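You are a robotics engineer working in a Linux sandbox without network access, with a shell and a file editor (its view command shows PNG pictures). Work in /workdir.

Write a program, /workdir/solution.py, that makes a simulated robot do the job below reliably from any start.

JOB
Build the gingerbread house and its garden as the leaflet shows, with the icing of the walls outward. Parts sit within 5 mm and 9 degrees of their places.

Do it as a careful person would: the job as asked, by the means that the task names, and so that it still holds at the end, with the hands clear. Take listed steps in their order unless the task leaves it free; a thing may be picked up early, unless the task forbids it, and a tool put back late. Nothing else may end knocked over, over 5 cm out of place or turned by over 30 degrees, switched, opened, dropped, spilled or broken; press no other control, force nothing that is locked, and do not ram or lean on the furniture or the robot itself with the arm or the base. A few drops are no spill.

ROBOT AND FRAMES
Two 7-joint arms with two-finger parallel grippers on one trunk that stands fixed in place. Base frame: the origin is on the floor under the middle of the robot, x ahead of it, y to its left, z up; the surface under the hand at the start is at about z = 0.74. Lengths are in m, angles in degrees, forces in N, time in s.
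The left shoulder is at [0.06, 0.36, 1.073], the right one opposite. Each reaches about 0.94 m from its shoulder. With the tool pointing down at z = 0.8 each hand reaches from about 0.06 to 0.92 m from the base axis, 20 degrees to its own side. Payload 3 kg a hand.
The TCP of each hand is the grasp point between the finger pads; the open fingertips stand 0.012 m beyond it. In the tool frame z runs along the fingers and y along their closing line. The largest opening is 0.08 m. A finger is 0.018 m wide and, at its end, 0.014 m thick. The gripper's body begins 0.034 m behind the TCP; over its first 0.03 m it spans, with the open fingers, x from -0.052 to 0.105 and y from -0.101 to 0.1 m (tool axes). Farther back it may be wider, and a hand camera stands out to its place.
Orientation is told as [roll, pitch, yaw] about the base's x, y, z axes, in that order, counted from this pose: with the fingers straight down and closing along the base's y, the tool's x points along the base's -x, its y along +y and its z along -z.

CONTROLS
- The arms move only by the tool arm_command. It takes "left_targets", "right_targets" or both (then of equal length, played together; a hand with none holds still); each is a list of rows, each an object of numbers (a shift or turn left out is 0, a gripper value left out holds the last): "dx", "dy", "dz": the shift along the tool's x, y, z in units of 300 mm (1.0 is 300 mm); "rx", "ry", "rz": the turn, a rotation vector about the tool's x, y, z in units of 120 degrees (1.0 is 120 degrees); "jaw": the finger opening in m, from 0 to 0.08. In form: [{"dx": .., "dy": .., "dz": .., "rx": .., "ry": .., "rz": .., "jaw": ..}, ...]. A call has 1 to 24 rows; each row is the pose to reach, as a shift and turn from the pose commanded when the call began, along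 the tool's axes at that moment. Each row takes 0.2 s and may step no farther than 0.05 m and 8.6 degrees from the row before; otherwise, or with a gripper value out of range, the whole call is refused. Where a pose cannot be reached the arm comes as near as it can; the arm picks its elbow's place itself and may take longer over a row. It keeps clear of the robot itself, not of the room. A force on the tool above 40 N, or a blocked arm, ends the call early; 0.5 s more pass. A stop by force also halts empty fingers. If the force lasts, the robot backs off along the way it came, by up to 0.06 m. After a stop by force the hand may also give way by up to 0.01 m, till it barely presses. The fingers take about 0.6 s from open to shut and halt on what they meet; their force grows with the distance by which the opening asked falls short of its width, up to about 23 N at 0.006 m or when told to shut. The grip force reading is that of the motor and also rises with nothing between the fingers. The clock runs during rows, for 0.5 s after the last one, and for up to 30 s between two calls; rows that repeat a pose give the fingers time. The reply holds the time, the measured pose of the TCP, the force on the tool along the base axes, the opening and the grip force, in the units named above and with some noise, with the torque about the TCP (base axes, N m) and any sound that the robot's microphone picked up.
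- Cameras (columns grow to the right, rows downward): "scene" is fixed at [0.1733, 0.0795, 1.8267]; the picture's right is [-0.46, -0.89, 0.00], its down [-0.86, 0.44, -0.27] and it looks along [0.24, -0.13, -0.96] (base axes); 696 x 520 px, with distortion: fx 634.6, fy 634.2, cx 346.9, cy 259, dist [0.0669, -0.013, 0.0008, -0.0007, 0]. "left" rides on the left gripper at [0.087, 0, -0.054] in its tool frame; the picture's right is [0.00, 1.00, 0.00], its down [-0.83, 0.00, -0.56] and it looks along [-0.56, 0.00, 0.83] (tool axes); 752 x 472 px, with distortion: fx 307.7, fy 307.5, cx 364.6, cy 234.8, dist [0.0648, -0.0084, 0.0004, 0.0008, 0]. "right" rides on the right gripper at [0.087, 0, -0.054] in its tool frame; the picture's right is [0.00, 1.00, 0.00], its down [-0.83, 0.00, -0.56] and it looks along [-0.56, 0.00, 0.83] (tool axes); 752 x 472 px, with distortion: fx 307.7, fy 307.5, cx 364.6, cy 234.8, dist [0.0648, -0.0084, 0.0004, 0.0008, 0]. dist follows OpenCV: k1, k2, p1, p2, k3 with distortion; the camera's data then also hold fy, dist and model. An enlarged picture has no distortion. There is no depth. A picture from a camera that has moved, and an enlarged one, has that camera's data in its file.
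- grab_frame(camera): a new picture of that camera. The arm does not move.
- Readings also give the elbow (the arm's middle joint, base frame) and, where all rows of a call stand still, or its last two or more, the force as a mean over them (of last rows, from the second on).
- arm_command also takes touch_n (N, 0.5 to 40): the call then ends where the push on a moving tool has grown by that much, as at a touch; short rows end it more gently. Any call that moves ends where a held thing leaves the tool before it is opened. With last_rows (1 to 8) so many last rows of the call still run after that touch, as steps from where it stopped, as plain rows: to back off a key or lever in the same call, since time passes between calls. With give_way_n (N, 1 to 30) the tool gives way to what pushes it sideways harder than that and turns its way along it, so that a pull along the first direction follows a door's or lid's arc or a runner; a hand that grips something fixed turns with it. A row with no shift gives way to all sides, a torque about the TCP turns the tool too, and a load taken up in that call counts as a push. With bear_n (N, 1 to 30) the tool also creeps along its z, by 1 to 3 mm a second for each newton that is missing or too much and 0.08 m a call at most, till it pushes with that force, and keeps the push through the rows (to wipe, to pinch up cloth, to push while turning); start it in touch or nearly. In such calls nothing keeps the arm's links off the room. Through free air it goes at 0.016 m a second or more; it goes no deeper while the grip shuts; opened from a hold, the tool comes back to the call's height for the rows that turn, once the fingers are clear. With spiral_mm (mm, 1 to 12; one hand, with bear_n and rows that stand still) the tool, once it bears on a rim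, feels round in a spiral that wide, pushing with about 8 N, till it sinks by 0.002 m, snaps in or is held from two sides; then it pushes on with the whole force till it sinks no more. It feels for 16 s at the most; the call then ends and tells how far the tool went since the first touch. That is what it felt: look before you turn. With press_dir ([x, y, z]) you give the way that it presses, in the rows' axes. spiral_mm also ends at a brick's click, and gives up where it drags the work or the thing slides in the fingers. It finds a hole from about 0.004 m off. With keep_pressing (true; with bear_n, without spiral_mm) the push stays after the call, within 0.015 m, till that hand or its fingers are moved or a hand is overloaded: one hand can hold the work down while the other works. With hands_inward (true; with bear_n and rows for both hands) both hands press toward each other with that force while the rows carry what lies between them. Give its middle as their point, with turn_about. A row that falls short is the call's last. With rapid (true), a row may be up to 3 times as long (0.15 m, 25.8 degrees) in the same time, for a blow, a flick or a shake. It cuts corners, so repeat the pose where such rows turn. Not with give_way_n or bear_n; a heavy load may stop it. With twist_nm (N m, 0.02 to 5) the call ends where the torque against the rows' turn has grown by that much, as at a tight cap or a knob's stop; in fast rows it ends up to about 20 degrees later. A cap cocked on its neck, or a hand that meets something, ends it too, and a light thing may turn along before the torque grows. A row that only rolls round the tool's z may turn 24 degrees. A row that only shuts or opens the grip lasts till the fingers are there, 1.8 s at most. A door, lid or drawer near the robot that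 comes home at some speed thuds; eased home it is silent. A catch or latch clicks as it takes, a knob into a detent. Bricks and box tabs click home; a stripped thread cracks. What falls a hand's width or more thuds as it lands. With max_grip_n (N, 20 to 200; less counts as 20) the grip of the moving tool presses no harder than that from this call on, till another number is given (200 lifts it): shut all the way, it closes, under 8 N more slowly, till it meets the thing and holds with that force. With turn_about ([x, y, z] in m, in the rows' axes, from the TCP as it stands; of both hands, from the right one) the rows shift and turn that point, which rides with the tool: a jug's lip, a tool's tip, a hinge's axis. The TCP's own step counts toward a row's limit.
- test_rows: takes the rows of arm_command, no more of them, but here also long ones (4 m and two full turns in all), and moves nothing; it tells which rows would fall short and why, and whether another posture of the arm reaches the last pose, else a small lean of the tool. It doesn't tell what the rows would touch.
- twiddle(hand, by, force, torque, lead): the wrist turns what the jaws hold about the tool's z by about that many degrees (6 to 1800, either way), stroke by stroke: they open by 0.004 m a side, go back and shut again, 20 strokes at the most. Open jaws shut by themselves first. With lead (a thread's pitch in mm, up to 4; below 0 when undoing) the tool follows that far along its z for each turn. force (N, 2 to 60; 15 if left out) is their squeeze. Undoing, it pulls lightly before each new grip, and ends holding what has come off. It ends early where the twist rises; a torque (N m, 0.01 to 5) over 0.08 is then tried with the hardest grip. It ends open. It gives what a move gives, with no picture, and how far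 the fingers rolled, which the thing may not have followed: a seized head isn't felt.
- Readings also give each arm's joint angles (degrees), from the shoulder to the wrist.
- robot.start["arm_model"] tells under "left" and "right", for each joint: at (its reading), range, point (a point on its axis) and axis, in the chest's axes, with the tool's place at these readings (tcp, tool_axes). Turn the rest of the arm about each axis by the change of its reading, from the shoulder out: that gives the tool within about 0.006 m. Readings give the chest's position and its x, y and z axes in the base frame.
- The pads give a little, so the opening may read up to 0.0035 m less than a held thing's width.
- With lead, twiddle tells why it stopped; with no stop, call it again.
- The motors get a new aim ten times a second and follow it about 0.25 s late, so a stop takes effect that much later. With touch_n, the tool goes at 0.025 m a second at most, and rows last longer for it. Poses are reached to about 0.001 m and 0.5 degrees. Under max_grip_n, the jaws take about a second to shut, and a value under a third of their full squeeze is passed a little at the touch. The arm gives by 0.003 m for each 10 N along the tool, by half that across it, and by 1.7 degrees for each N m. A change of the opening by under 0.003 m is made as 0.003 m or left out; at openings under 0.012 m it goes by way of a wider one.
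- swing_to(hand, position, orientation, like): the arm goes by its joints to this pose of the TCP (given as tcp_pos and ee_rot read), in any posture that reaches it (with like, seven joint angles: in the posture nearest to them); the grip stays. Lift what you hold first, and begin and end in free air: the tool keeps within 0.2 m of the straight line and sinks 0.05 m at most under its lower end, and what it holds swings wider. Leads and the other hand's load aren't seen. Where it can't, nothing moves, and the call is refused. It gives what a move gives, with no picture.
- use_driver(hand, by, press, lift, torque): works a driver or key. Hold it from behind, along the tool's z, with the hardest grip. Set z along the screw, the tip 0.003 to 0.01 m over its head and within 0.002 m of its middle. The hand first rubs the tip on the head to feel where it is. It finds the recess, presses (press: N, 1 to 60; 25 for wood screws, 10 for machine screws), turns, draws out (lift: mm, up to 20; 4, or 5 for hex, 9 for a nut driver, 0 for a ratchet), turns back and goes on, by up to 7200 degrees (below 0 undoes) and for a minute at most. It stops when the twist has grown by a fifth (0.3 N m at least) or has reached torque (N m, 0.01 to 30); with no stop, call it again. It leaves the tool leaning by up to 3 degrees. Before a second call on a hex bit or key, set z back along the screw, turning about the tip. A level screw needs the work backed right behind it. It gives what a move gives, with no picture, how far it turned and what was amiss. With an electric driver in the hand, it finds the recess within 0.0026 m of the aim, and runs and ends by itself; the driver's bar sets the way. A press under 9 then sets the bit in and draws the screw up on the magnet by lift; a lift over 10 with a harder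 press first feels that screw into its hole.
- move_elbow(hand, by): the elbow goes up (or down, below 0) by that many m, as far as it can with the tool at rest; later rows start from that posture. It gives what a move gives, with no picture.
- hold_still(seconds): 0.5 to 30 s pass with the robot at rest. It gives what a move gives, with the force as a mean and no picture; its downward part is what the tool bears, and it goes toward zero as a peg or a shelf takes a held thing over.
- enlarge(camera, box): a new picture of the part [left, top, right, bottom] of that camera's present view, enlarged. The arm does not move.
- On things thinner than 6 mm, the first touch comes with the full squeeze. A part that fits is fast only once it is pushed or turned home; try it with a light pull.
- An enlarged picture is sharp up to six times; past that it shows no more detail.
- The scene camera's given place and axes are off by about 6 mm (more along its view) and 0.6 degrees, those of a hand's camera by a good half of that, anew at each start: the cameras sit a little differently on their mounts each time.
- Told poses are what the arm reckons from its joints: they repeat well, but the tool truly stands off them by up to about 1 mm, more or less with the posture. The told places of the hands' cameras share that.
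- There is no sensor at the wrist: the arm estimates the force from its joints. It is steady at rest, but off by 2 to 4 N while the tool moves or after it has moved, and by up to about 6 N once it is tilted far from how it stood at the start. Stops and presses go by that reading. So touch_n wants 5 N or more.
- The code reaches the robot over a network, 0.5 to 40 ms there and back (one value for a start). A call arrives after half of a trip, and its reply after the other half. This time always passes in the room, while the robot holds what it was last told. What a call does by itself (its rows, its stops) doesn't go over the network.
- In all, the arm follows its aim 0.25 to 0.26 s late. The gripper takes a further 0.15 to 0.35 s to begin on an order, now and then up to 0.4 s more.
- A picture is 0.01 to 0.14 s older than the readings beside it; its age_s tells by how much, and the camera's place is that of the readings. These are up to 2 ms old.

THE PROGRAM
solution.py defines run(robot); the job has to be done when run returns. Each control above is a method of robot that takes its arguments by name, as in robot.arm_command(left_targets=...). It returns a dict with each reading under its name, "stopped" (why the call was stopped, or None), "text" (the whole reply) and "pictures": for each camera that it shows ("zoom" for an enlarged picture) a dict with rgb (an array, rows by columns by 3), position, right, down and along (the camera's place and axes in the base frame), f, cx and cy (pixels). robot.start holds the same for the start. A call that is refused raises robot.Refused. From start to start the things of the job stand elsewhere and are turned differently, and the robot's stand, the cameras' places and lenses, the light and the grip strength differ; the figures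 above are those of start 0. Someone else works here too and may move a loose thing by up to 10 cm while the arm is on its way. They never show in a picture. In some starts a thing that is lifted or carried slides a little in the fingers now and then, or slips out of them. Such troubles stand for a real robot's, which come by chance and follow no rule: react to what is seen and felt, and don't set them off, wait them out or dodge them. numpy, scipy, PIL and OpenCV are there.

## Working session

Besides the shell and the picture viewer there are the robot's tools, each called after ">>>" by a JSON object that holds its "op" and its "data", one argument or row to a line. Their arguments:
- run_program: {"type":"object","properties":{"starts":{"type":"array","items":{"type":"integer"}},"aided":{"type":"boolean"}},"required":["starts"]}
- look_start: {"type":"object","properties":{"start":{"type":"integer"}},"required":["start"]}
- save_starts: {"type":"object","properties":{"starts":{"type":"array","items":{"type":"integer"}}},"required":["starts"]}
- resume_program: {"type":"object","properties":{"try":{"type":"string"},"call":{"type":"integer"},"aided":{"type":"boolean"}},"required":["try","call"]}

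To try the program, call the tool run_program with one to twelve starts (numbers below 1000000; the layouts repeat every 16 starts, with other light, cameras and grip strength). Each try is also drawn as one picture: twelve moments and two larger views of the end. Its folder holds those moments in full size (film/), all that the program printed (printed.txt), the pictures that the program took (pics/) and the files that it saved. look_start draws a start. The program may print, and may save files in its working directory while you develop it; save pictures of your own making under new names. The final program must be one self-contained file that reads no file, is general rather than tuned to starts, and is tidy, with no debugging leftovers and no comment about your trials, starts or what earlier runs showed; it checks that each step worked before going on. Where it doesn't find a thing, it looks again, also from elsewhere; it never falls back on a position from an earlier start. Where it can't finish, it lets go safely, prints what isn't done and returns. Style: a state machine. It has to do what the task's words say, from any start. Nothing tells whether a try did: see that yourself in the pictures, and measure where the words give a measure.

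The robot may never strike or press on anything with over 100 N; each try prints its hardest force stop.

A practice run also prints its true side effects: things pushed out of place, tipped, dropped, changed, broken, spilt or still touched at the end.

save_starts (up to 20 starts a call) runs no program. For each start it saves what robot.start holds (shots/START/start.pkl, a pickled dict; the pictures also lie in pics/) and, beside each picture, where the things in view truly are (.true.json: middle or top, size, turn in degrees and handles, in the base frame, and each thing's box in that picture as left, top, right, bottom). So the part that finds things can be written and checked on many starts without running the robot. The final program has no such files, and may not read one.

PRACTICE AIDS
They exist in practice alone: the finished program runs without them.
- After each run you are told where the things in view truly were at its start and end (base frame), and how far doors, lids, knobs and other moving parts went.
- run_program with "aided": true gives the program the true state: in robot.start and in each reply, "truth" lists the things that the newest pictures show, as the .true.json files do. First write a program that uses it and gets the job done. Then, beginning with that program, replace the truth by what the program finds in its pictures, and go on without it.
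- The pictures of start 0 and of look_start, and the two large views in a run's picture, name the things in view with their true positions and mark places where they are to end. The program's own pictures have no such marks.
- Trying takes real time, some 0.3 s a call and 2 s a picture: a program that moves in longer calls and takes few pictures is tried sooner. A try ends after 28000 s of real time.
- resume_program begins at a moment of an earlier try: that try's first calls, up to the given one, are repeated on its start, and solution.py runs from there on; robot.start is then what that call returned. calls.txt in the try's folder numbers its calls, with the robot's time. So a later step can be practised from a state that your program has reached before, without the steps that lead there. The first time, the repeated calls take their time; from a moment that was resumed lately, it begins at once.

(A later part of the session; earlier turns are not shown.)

```bash
cd /workdir; python dev/sum.py 041 | cut -c1-520 | sed 's/ arm_command row [0-9]* ([a-z]* hand)://g; s/; the commanded pose[^])]*//g'
```

```text
== 041_start101
1@83: l5.1 detour(sugar stick) l0.8  [0.7 0.5]s0.1
11@406: r5.7 detour(lollipop) r5.7 MEASURE@454[ 0.2 1.1 -2.4 0.8 -0.1 0.7]  [2.9 3.9]s-0.1
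12@484: #337fit_=0.49 r2.5 MEASURE@507[-3.5 -0.3 -1.8 -0.8 3. -0.5]  [2.1 3.2]s-0.1
END calls 792 cpu 264
== 041_start102
1@91: l1.0 stop(PI101 the held thing left the tool) [PICK: the left hand was held up] stop(SE108) [SEAT: the left hand was held up] MEASURE@112[ 1.8 0.4 -23.1 0.9 -1.1 -0.3]  [0.2 2.3]s0.8
7@284: l1.3 stop(CA296 the held thing left the tool) [CARR: the left hand was held up] SEARCH@300 #219fit_=0.00 #224fit_=0.00 #225fit_=0.00 #226fit_=0.00 #228fit_=0.00 #229fit_=0.00 #230fit_=0.00 l3.7 stop(PI317 the held thing left the tool)  [2.9 0.8]s0.2
9@358: SEARCH@358 #275fit_=0.10 #276fit_=0.00 #277fit_=0.02 l2.2  [0.3 0.2]s-0.5
10@394: [SHOV: no grip would do] [SHOV: no grip would do] [SHOV: no grip would do] [SHOV: no grip would do] [SHOV: no grip would do] [SHOV: no grip would do] [SHOV: no grip would do] [SHOV: no grip would do] [SHOV: no grip would do] SKIPPED
15@647: r6.6 MEASURE@669[ 2.3 1.7 -1.5 1.9 -8. -1. ]  [1.5 0.1]s1.0
END calls 810 cpu 350
== 041_start103
0@60: l0.7 MEASURE@75[ -1.3 -0.2 -14.4 -0.6 0.4 0.1]  [1.1 1.3]s0.4
4@196: r1.1 #181appr=0.01 #182refi=0.33 #183refi=0.33 SEARCH@224 r1.2  [0.4 0.4]s0.6
5@264: SEARCH@264 [SEAR: not found] SEARCH@274 #234fit_=0.44 r1.5 stop(SE315) stop(SE316) [SEAT: was held up 3 mm over its place] MEASURE@320[-1.7 -0.2 -3.4 0. 0.2 2.1]  [0.8 0.2]s-0.3
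6@345: r5.0 detour(lollipop) r5.5 MEASURE@402[ 1.7 -0.2 0.7 -1.1 0.4 1.6] MEASURE@413[ 1.7 -0.1 0.4 1.2 -0.8 2.9]  [0.8 0. ]s0.3
11@548: r6.1 stop(CA569 the held thing left the tool) [CARR: the right hand met something on its way] SEARCH@572 #428fit_=0.02 #429fit_=0.00 [SHOV: no grip would do] [SHOV: no grip would do] [SHOV: no grip would do] [SHOV: no grip would do] [SHOV: no grip would do] [SHOV: no grip would do] [SHOV: no grip would do] r8.9 detour(lollipop) [PICK: the fingers closed to 0 mm] SKIPPED
14@777: cpu185.9 r3.0 detour(red gumdrop) cpu213.6 r1.5 detour(red gumdrop) cpu207.9 r1.5 detour(red gumdrop) cpu205.0 r1.5 detour(red gumdrop) cpu198.1 r1.5 detour(red gumdrop) cpu189.6 r1.5 detour(red gumdrop) cpu167.6 r10.9 detour(green gumdrop) stop(CA945 swing_to stopped (right hand): the held thing left the tool) [CARR: the right arm was stopped: stopped (right hand): the held thing left the tool] r11.7 detour(red gumdrop) cpu122.3 r8.1 detour(red gumdro
15@1235: SEARCH@1235 #633fit_=0.00 #634fit_=0.00 cpu187.4 r2.9 detour(green gumdrop) cpu213.8 r2.3 detour(green gumdrop) cpu207.6 r2.3 detour(green gumdrop) cpu170.5 r2.3 detour(green gumdrop) cpu203.8 r2.3 detour(green gumdrop) cpu207.1 r2.3 detour(green gumdrop) stop(SE1389) cpu112.3 r7.9 detour(green gumdrop) cpu181.3 r1.3 detour(green gumdrop) MEASURE@1438[-0.4 0.2 -4.8 -0. 3.1 -0.9] cpu195.9 r1.3 detour(green gumdrop) cpu205.2 r1.3 detour(green gumdrop) cpu176.6 r1.3 detour(green gumdrop) cpu185.7 r1.3 detour(
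END calls 1700 cpu 6015
== 041_start104
5@215: r2.4 #176appr=0.00 #177refi=0.00 SEARCH@237 r2.4  [0.9 0.1]s0.0
END calls 758 cpu 257
== 041_start107
11@371: r4.4 detour(lollipop) r5.5 MEASURE@419[ 0.2 -0.1 -0.5 0.5 -0.5 0.7] stop(SE436) [VERI: does not sit in its place] r2.0 MEASURE@477[-0.5 -0. -1. 0.1 0.1 0.1]  [1.7 3.1]s0.5
15@648: r3.7 detour(green gumdrop) r8.0 detour(green gumdrop) r7.3  [0.8 0. ]s0.1
16@731: r8.3 detour(green gumdrop) r2.9  [0.8 0. ]s0.6
END calls 895 cpu 315
== 041_start89
11@372: r3.4 detour(lollipop) r6.2 MEASURE@421[ 0.1 0.1 0. 1.2 -0.8 -0.4]  [1.7 3.2]s0.1
-1@745: candy cane: no longer in its place
END calls 833 cpu 316
== 041_start90
5@196: r1.4 #167appr=0.00 #168refi=0.00 SEARCH@221 #173fit_=0.49 r1.3  [1. 0.3]s0.1
8@312: l1.6 stop(SE330) stop(SE331) [SEAT: was held up 9 mm over its place] MEASURE@335[ 0.5 0.3 -10. 0.4 -0. 0.9]  [0.7 0.3]s0.1
10@394: l2.3 stop(CA405 swing_to stopped (left hand): the held thing left the tool) [CARR: the left arm was stopped: stopped (left hand): the held thing left the tool] SEARCH@408 #304fit_=0.00 #305fit_=0.00 #306fit_=0.01 l6.7 MEASURE@450[ 0.1 0.2 -1.3 0.4 0.7 1.8]  [0.8 1.7]s0.5
11@480: [SHOV: no grip would do] [SHOV: no grip would do] [SHOV: no grip would do] [SHOV: no grip would do] [SHOV: no grip would do] [SHOV: no grip would do] [SHOV: no grip would do] [SHOV: no grip would do] [SHOV: no grip would do] SKIPPED
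13@632: #396fit_=0.48 r2.1 MEASURE@654[ 0. -0.4 -0.9 -0.3 -1.8 1.1]  [0.5 0.8]s0.1
15@721: r6.6 MEASURE@743[ 1.7 -0.2 -0.2 -0.4 -8.1 -0. ] [SEAT: has turned in the fingers] MEASURE@768[ 1.6 -0. -0.1 0.5 -8.2 0.1] MEASURE@787[ 1.8 -0. 0.2 0.7 -9.6 0.5] [SEAT: has turned in the fingers] MEASURE@812[ 1.1 0.2 0.3 2. -7.3 0.7] [SEAT: has turned in the fingers] MEASURE@837[ 1.7 0.5 0.4 2.5 -9.8 0.8]  [1.6 0.1]s0.9
17@895: [SHOV: no grip would do] [SHOV: no grip would do] [SHOV: no grip would do] [SHOV: no grip would do] [SHOV: no grip would do] [SHOV: no grip would do] [SHOV: no grip would do] [SHOV: no grip would do] [SHOV: no grip would do] SKIPPED
END calls 1030 cpu 402
== 041_start92
6@223: r5.2 detour(lollipop) r4.7  [0.2 0.5]s0.2
11@390: r5.6 MEASURE@412[-0.3 1.3 -0.4 1.9 -2.8 0.2] [VERI: does not sit in its place] l1.3 MEASURE@473[-0.7 0.1 0.5 -0. -0.7 1.3] [VERI: does not sit in its place]
14@631: r6.4 MEASURE@654[ 0.4 -0.1 -1.2 0.5 -1.7 0.7]  [1.4 0.1]s-0.4
16@723: r7.7 detour(green gumdrop) r2.9  [0.7 0.1]s-0.3
18@809: l2.8 [ALIG: slipped out of the fingers] SEARCH@826 #575fit_=0.00 #576fit_=0.00 #577fit_=0.09 #578fit_=0.00 #579fit_=0.00 #580fit_=0.09 l3.0 stop(CA848) [CARR: the left hand met something on its way] stop(CA850) [CARR: the left hand was held up] stop(CA852) [CARR: the left hand was held up] stop(SE860) l4.6 stop(CA878) [CARR: the left hand met something on its way] stop(CA880) [CARR: the left hand was held up] stop(CA882) [CARR: the left hand was held up] r3.2 stop(CA909) [CARR: the right hand met something 
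END calls 950 cpu 242
== 041_start93
5@195: r1.4 stop(SE217) stop(SE218) [SEAT: was held up 3 mm over its place] MEASURE@222[ 0.2 -0. -3.9 -0.1 -0.5 -0.2]  [0.9 0.1]s0.6
6@246: r5.1 detour(lollipop) r4.6  [0.9 0.5]s0.2
11@433: r5.7 MEASURE@455[-0.1 0.7 -0.9 2.5 2.3 0.2] [VERI: does not sit in its place] l1.4 MEASURE@518[ 0.8 -0. 0. -0. 0.5 0.8]  [0.4 0.8]s0.6
13@607: r1.7 stop(CA626 swing_to stopped (right hand): the held thing left the tool) [CARR: the right arm was stopped: stopped (right hand): the held thing left the tool] SEARCH@629 #462fit_=0.00 #463fit_=0.00 #464fit_=0.00 #466refi=0.48 SEARCH@654 #479fit_=0.00 #480fit_=0.00 #481fit_=0.06 SEARCH@685 #492fit_=0.02 #493fit_=0.00 #494fit_=0.01 [PLAN: no grip would bring to its place] [PLAN: no grip would bring to its place] [PLAN: no grip would bring to its plac
16@848: [SHOV: no grip would do] [SHOV: no grip would do] [SHOV: no grip would do] [SHOV: no grip would do] [SHOV: no grip would do] [SHOV: no grip would do] [SHOV: no grip would do] [SHOV: no grip would do] [SHOV: no grip would do] SKIPPED
17@947: [SHOV: no grip would do] r8.3  [0.6 0.1]s0.3
END calls 1044 cpu 381
== 041_start96
6@224: [SHOV: no grip would do] [SHOV: no grip would do] [SHOV: no grip would do] [SHOV: no grip would do] [SHOV: no grip would do] [SHOV: no grip would do] [SHOV: no grip would do] [SHOV: no grip would do] [SHOV: no grip would do] SKIPPED
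10@402: l2.2 stop(SE422) stop(SE423) [SEAT: was held up 9 mm over its place] MEASURE@429[-3.1 0.7 0.9 0.3 3.2 -0.8] [SEAT: the base was not seen in its place] MEASURE@463[-2.6 -0.3 1.4 -0.8 3.9 -0.5]  [1. 0.5]s0.3
11@492: r1.7 MEASURE@513[-0. -0.4 -1.4 -1.9 4.7 -0.7] stop(SE531) [SEAT: has turned in the fingers] MEASURE@540[ 0.1 -0.1 8. 0.5 -0.5 -0.1]  [2.6 4.7]s0.6
16@743: l3.4 MEASURE@767[-0.3 0.1 0. 0.8 2.5 -0.5]  [0.7 0.2]s-0.1
17@795: cpu139.0 l6.2 detour(red gumdrop) r4.8  [0.4 0. ]s0.1
END calls 919 cpu 578
== 041_start97
6@231: r5.2 detour(lollipop) r5.7  [0.8 0.6]s-0.1
11@399: r6.0 MEASURE@421[ 0.2 -0.4 0.5 -0.5 0.2 0.5] [VERI: does not sit in its place] l2.1 MEASURE@483[-0.3 0.1 0.5 0.2 -0.2 -0.6] [VERI: does not sit in its place] l2.2 MEASURE@546[-0.4 0. -0.2 -0.2 1. 0.1]  [1.8 3.1]s0.6
14@682: l6.2 detour(red gumdrop) cpu81.9 l4.8 detour(red gumdrop) MEASURE@738[-0.8 -0.9 4.2 1. -2.3 2.2] r6.3  [1.3 0.1]s0.7
15@791: r6.3 #551appr=0.00 #552refi=0.00 SEARCH@817 #560fit_=0.00 #561fit_=0.00 r6.3 stop(SE850)  [0.9 0. ]s1.6
17@888: r10.5 detour(red gumdrop) stop(CA909 swing_to stopped (right hand): the held thing left the tool) [CARR: the right arm was stopped: stopped (right hand): the held thing left the tool] SEARCH@912 #601fit_=0.00 cpu45.9 l5.5 detour(red gumdrop) MEASURE@946[ 0.9 0. 1.1 0.8 -0.9 -0.3] MEASURE@962[ 1. 0. 1.2 0.6 -1.6 0.7] r4.3  [0.2 0.1]s0.2
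END calls 1090 cpu 443
== 041_start99
10@331: l2.3 stop(SE351) stop(SE352) [SEAT: was held up 10 mm over its place] MEASURE@358[ 1.2 0.5 1.1 0.2 0.8 -0.4]  [1.1 0.2]s0.2
11@387: cpu26.3 l4.6 detour(lollipop) r7.5 MEASURE@444[ 0.1 -0.1 -0.5 -0.1 0.6 0.2]  [1.4 4. ]s0.4
19@748: r4.6 stop(SE767) [SEAT: was held up 4 mm over its place] MEASURE@772[ 0.7 0.5 0.4 0.5 -1. -0.2] [SEAT: the base was not seen in its place] MEASURE@808[ 0.3 0.6 0.4 0.7 0. -0.6]  [0.7 0.8]s-0.6
-1@838: candy cane: no longer in its place
END calls 930 cpu 272
```

```bash
cd /workdir/dev/src; wc -l *.py; cat 60_plan.py
```

```text
    92 10_geometry.py
   195 20_shapes.py
   324 30_vision.py
    90 35_search.py
   182 40_parts.py
   213 50_arm.py
   297 60_plan.py
   445 65_world.py
   452 70_job.py
  2290 total


# ------------------------------------------------------------------------------------- planning

class Relief:
    """The height of the scene over each square millimetre.  A hand clear of it is also clear on its way up."""

    CORNER, SIZE = np.array([100, -850]), (1700, 950)
    MARGINS = (0.6, 1, 2, 3, 5, 8, 24)

    def __init__(self, bodies, table):
        height = np.full(self.SIZE, table, np.float32)
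        for body in bodies:
            for corners, planes in zip(body.shape.pieces, body.shape.planes):
                corners = moved(body.pose, corners)[:, :2] - self.CORNER
                (x0, y0), (x1, y1) = np.clip([corners.min(0), corners.max(0) + 2], 0, self.SIZE[::-1]).astype(int)
                x, y = np.meshgrid(np.arange(x0, x1) + self.CORNER[0], np.arange(y0, y1) + self.CORNER[1])
                enter, leave = crossing(planes, moved(inverse(body.pose), np.stack([x, y, 0 * x], -1)), body.pose[2, :3])
                height[y0:y1, x0:x1] = np.maximum(height[y0:y1, x0:x1], np.where(enter < leave, leave, 0))
        self.levels, grown = [], 0
        for margin in self.MARGINS:
            for _ in range(grown, int(margin)):
                grown += 1
                height = cv2.dilate(height, cv2.getStructuringElement(cv2.MORPH_RECT if grown % 2 == 0 else cv2.MORPH_CROSS, (3, 3)))
            self.levels.append(height.ravel())

    def clearance(self, points, most=8):
        """For each set of points, the margin by which it stands clear; below zero where it does not."""
        cells = np.clip(points[..., :2] - self.CORNER + 0.5, 0, np.subtract(self.SIZE[::-1], 1)).astype(int)
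        cells = cells[..., 1] * self.SIZE[1] + cells[..., 0]
        return np.max([np.minimum((points[..., 2] - level[cells]).min(-1), margin)
                       for margin, level in zip(self.MARGINS, self.levels) if margin <= most], 0)

    def hand_clearance(self, tools, opening):
        """The same for a hand at each of some poses; its body needs more room than its fingers."""
        fingers = np.vstack([moved(body.pose, FINGER.skin) for body in hand_bodies(np.eye(4), opening)[1:]])
        room = self.clearance(moved(tools, np.vstack([fingers[::6], PALM.corners])), 0.6)
        free = room > 0
        if free.any():
            room[free] = np.minimum(self.clearance(moved(tools[free], fingers)),
                                    self.clearance(moved(tools[free], PALM.skin)) * 1.25 - 2)
        return room


def tightness(room):
    """The cost of passing things at this distance."""
    return np.where(room >= 0.9, 6 / np.maximum(room, 0.9) - 0.75, np.inf)


def backed_off(tool, distance=18.0):
    """The tool drawn back from a grip, as steeply as the open fingers allow."""
    closing = tool[..., :3, 1]
    return shifted(tool, distance * unit(UP - closing * closing[..., 2:]))


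# The room left between the part and each open finger, how far the tool stands off the part's middle, and the cost.
# A loose part in a tight place may be gripped off its middle: the fingers nudge it there.
GAPS = ((7, 0, 0), (4, 0, 0.4), (2.5, 0, 1.2))
NUDGES = ((4, 2.8, 1.8), (4, -2.8, 1.8), (3, 4, 3.5), (3, -4, 3.5))

Stance = namedtuple("Stance", "cost tool gap drop joints")
Plan = namedtuple("Plan", "cost arm hold pick target relay", defaults=(None,))
Shove = namedtuple("Shove", "arm stance shift outcome")
Relay = namedtuple("Relay", "tool joints onward")


class Planner:
    """Chooses postures, grips, ways and viewpoints for an arm among the things of a scene."""

    BALL = unit(np.vstack([turned([(1, 0), (0.8, -0.6), (0.4, -0.9)], 8), -UP]))
    HAND = np.array([(0, -65, -70), (0, 0, -70), (0, 65, -70), (85, 0, -65), (0, 0, 0), (0, 0, 55.0)])
    LIFTS = (0, 35, 70, 110, 160, 220, 290)
    WAYPOINTS = ((430, 330, 1130, 0), (350, 540, 1120, 20), (480, 150, 1120, -45), (480, 300, 1080, 80), (420, 300, 1100, -100))

    def __init__(self, arm, relief):
        self.arm, self.chain, self.relief, self.known = arm, arm.chain, relief, {}
        self.others = None

    def hand_points(self):
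        """Points on the hand and on what it holds, in the tool's frame."""
        load = [Body(self.arm.load.kind.shape, self.arm.held)] if self.arm.load else []
        return np.vstack([moved(body.pose, body.shape.skin[::2]) for body in hand_bodies(np.eye(4), self.arm.opening) + load])

    def outline(self, chain, joints):
        """The balls of an arm and of its hand."""
        centres, radii = chain.spheres(joints)
        return (np.concatenate([centres, moved(chain.forward(joints)[0], self.HAND)], 1),
                np.r_[radii, 55, 55, 55, 35, 55, 55])

    def slack(self, joints, of_other=False):
        """By how much the arm in each posture keeps farther than it must off the scene, the trunk and the other arm."""
        centres, radii = self.outline(self.chain, joints)
        points = (centres[:, :7, None] + radii[:7, None, None] * self.BALL).reshape(len(joints), -1, 3)
        slacks = [self.relief.clearance(points) - 8, (norm(centres[..., :2]) - radii - 130).min(1),
                  (centres[:, 4:, 0] - radii[4:] - 110).min(1)]
        if of_other:
            other = self.arm.other
            others, sizes = self.outline(other.chain, other.joints[None] if self.others is None else self.others)
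            slacks.append((norm(centres[:, None, :, None] - others[:, None]) - radii[:, None] - sizes - 25).min((1, 2, 3)))
        return np.minimum(np.array(slacks).T, 0)

    def posture(self, tool, lift=0.0, of_other=False):
        """The cost and the joint angles of the best posture for the pose from which the tool can also rise, or None."""
        joints, reached = self.chain.solve(tool, np.vstack([self.chain.SEEDS, self.arm.joints]), True)
        joints = joints[reached & ~self.slack(joints, of_other).any(1)]
        costs = self.chain.strain(joints) + norm(joints - self.arm.joints) / 400
        for k in np.argsort(costs)[:4]:
            above = self.chain.follow(joints[k], raised(tool, lift)) if lift else joints[k]
            if above is not None:
                return costs[k] + max(self.chain.strain(above) - self.chain.strain(joints[k]), 0), joints[k]
        return None

    def stances(self, tools, width, drops, gaps, turn=None):
        """The best way to stand at each of these poses of the tool with the fingers open, the cheapest first."""
        tools = tools[(tools[:, 2, 2] < -0.35) & (np.abs(tools[:, 2, 1]) < 0.62)]
        highest = moved(raised(tools, drops[-1][0]), PALM.skin[::9])
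        tools = tools[self.relief.clearance(highest, 0.6) > 0]
        least, best = np.full(len(tools), np.inf), {}
        for (drop, drop_cost), (gap, aside, gap_cost) in itertools.product(drops, gaps):
            index = np.flatnonzero(least > drop_cost + gap_cost)
            if not index.size:
                continue
            poses = tools[index] @ frame((0, aside, 0))
            room = self.relief.hand_clearance(raised(poses, drop), width + 2 * gap)
            askew = (np.abs(poses[:, 2, 1]) > 0.08) & (room > 0)
            if askew.any():
                room[askew] = np.minimum(room[askew], self.relief.hand_clearance(
                    backed_off(raised(poses[askew], drop)), width + 2 * gap))
            if turn is not None:
                room = np.minimum(room, self.relief.hand_clearance(turn @ poses, width))
            for k, pose, cost in zip(index, poses, tightness(room) + drop_cost + gap_cost):
                if cost < least[k]:
                    least[k] = cost
                    best[k] = Stance(cost + (angle(pose[:3, 2], -UP) / 50) ** 2, pose, gap, drop, None)
        return sorted(best.values(), key=lambda stance: stance.cost)

    def best_stance(self, stances, bound=np.inf):
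        """The stance that is cheapest with its posture and the mishaps near it counted, or None."""
        best = None
        for stance in stances:
            if stance.cost >= bound:
                break
            tool = raised(stance.tool, stance.drop)
            key = tuple(np.round(np.r_[tool[:3, :3].ravel() * 12, tool[:3, 3] / 60]))
                self.known[key] = self.posture(tool, 90)
            if self.known[key]:
                mishaps = sum(norm(offset(tool, other) / (30, 30, 30, 25, 25, 25)) < 1 for other in self.arm.mishaps)
                cost = stance.cost + 0.5 * self.known[key][0] + 2.5 * mishaps
                joints = self.chain.follow(self.known[key][1], tool) if cost < bound else None
                if joints is not None and all(self.chain.follow(joints, raised(tool, lift)) is not None for lift in (50, 90)):
                    bound, best = cost, stance._replace(cost=cost, joints=joints)
        return best

    def pickings(self, part):
        """The holds by which the part can be taken where it is, each with its stances."""
        poses, gaps = levelled(part.kind, part.pose) @ part.kind.spins, GAPS if part.slab else GAPS + NUDGES
        found = [(hold, self.stances(poses @ hold.tool, hold.width, ((0, 0),), gaps)) for hold in part.kind.holds]
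        return [(hold, stances) for hold, stances in found if stances]

    def placings(self, kind, grip, width, target):
        """The stances for setting down a part that is held with the tool at grip in its frame."""
        tools = levelled(kind, target.pose) @ kind.spins @ grip
        return self.stances(tools, width, target.drops, GAPS, target.entry if target.turn else None)

    def plan(self, kind, pickings, target, bound=np.inf):
        """The cheapest way to bring a part to the target with one of the holds by which it can be taken, or None."""
        options, best = [], None
        for hold, pick in pickings:
            if hold.cost + pick[0].cost < bound and (place := self.placings(kind, hold.tool, hold.width, target)):
                options.append((hold.cost + pick[0].cost + place[0].cost, hold, pick, place))
        for least, hold, pick, place in sorted(options, key=lambda option: option[0]):
            if least >= bound:
                break
            pick = self.best_stance(pick, bound - hold.cost - place[0].cost)
            place = pick and self.best_stance(place, bound - hold.cost - pick.cost)
            if place:
                bound = hold.cost + pick.cost + place.cost
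                best = Plan(bound, self.arm, hold, pick, target)
        return best

    def way(self, origin, goal):
        """From one posture to another: how far to rise first, and the postures before and after the swing; or None."""
        points = self.hand_points()

        def ends(joints):
            tool = self.chain.forward(joints[None])[0][0]
            for lift in self.LIFTS:
                joints = self.chain.follow(joints, raised(tool, lift)) if lift else joints
                if joints is None:
                    return
                if self.relief.clearance(moved(raised(tool, lift), points), 24) >= 18:
                    yield lift, joints

        least = np.minimum(1.2 * self.slack(origin[None], True), (0, -20, -20, 0))
        for (rise, start), (_, end) in sorted(itertools.product(ends(origin), ends(goal)), key=lambda p: p[0][0] + p[1][0]):
            path = np.linspace(start, end, 5 + int(np.abs(end - start).max() / 2.5))
            if ((self.relief.clearance(moved(self.chain.forward(path)[0], points), 24) >= 15).all()
                    and (self.slack(path, True) >= least).all()):
                return rise, start, end
        return None

    def routes(self, goal):
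        """The chains of ways that lead to a posture: the direct one, and those by way of a high pose."""
        if direct := self.way(self.arm.joints, goal):
            yield [direct]
        for x, y, z, yaw in self.WAYPOINTS:
            if via := self.posture(frame((x, y * self.arm.side, z), rz=yaw * self.arm.side) @ DOWN, of_other=True):
                if (second := self.way(via[1], goal)) and (first := self.way(self.arm.joints, via[1])):
                    yield [first, second]

    def legs(self, start, end):
        """The postures at which to break a swing so that the tool keeps near straight lines."""
        places = self.chain.forward(np.linspace(start, end, 9))[0][:, :3, 3]
        bow = norm(places - np.linspace(places[0], places[-1], 9)).max()
        if bow < 110 and places[:, 2].min() > places[[0, -1], 2].min() - 25 and np.abs(end - start).max() < 130:
            return [end]
        return self.legs(start, (start + end) / 2) + self.legs((start + end) / 2, end)

    def travel(self, goal, route):
        """Brings the tool to the goal: up, across by swings of the joints, and down.  Returns whether it could."""
        for rise, start, end in route:
            if rise:
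                self.arm.move(raised(self.arm.tool, rise))
            if not all(self.arm.swing(posture) for posture in self.legs(start, end)):
                return False
        if norm(offset(self.arm.tool, goal)) <= 6:
            return True
        if not self.arm.glide(goal, 5.0, touch=12):
            raise Setback(f"the {self.arm.name} hand met something on its way")
        return self.arm.stands_at(goal)

    def go(self, tool):
        """Travels to a pose in the best posture for it, if need be from higher up.  Returns whether there was a way."""
        for rise in (0, 60, 120) if (posture := self.posture(tool, of_other=True)) else ():
            if rise and self.arm.tool[2, 3] < tool[2, 3] + 200:
                self.arm.glide(raised(self.arm.tool, rise), 10)
            if self.visit([(tool, posture[1])]):
                return True
        return False

    def visit(self, stops):
        """Travels to the first of some poses with postures to which there is a way.  Returns whether there was one."""
        return any(self.travel(tool, route) for tool, joints in stops[:5] for route in self.routes(joints))

    def aimed(self, point, distance, yaw, slant):
        """The tool's pose at which its camera looks at the point, from a slant off the vertical."""
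        tool = frame(ry=angle(self.arm.mount[:3, 2], UP) - slant, rz=yaw) @ DOWN
        camera = tool @ self.arm.mount
        return shifted(tool, point - distance * camera[:3, 2] - camera[:3, 3])

    def viewpoints(self, point, distances, slants, worth, yaws=range(0, 360, 30)):
        """Reachable poses for a look at the point, with their postures, the best first by what each camera is worth."""
        tools = np.array([self.aimed(point, *choice) for choice in itertools.product(distances, yaws, slants)])
        tools = tools[self.relief.clearance(moved(tools, self.hand_points()), 24) >= 20]
        costs = [norm(tool[:3, 3] - point) / 250 - worth(self.arm.camera(tool)) for tool in tools]
        found = []
        for k in np.argsort(costs):
            if len(found) > 2 and costs[k] > found[0][0]:
                break
            if posture := self.posture(tools[k], of_other=True):
                found = sorted(found + [(costs[k] + 0.25 * posture[0], tools[k], posture[1])], key=lambda entry: entry[0])
        return [entry[1:] for entry in found]


def levelled(kind, pose):
    """The pose; of a round part, the one of its equal poses in which its y axis lies level."""
    if len(kind.spins) <= 2 or abs(pose[2, 2]) > 0.99:
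        return pose
    return pose @ frame(rz=heading(pose[2, :2]))


class Target:
    """Where to set a part down: its pose, the slab that takes it, how deep it goes in and how high it may be let go.

    A target with a step is the part's place in the house.
    """

    def __init__(self, pose, slab=None, depth=0, drops=((0.8, 0), (2, 1), (4, 2)), step=None):
        self.slab, self.depth, self.drops, self.step = slab, depth, drops, step
        self.local = inverse(slab.pose) @ pose if slab else pose
        self.turn = step.entry_turn if step else 0

    @property
    def pose(self):
        return self.slab.pose @ self.local if self.slab else self.local

    @property
    def mouth(self):
        """The point over the target at the height of its slab's top."""
        return np.r_[self.pose[:2, 3], self.slab.pose[2, 3]]

    @property
    def entry(self):
        """The motion that lifts the part from its place to where it is turned straight on its way down."""
        middle = frame(self.pose[:3, 3])
        return raised(middle @ frame(rz=self.turn), self.depth + 12) @ inverse(middle)
```

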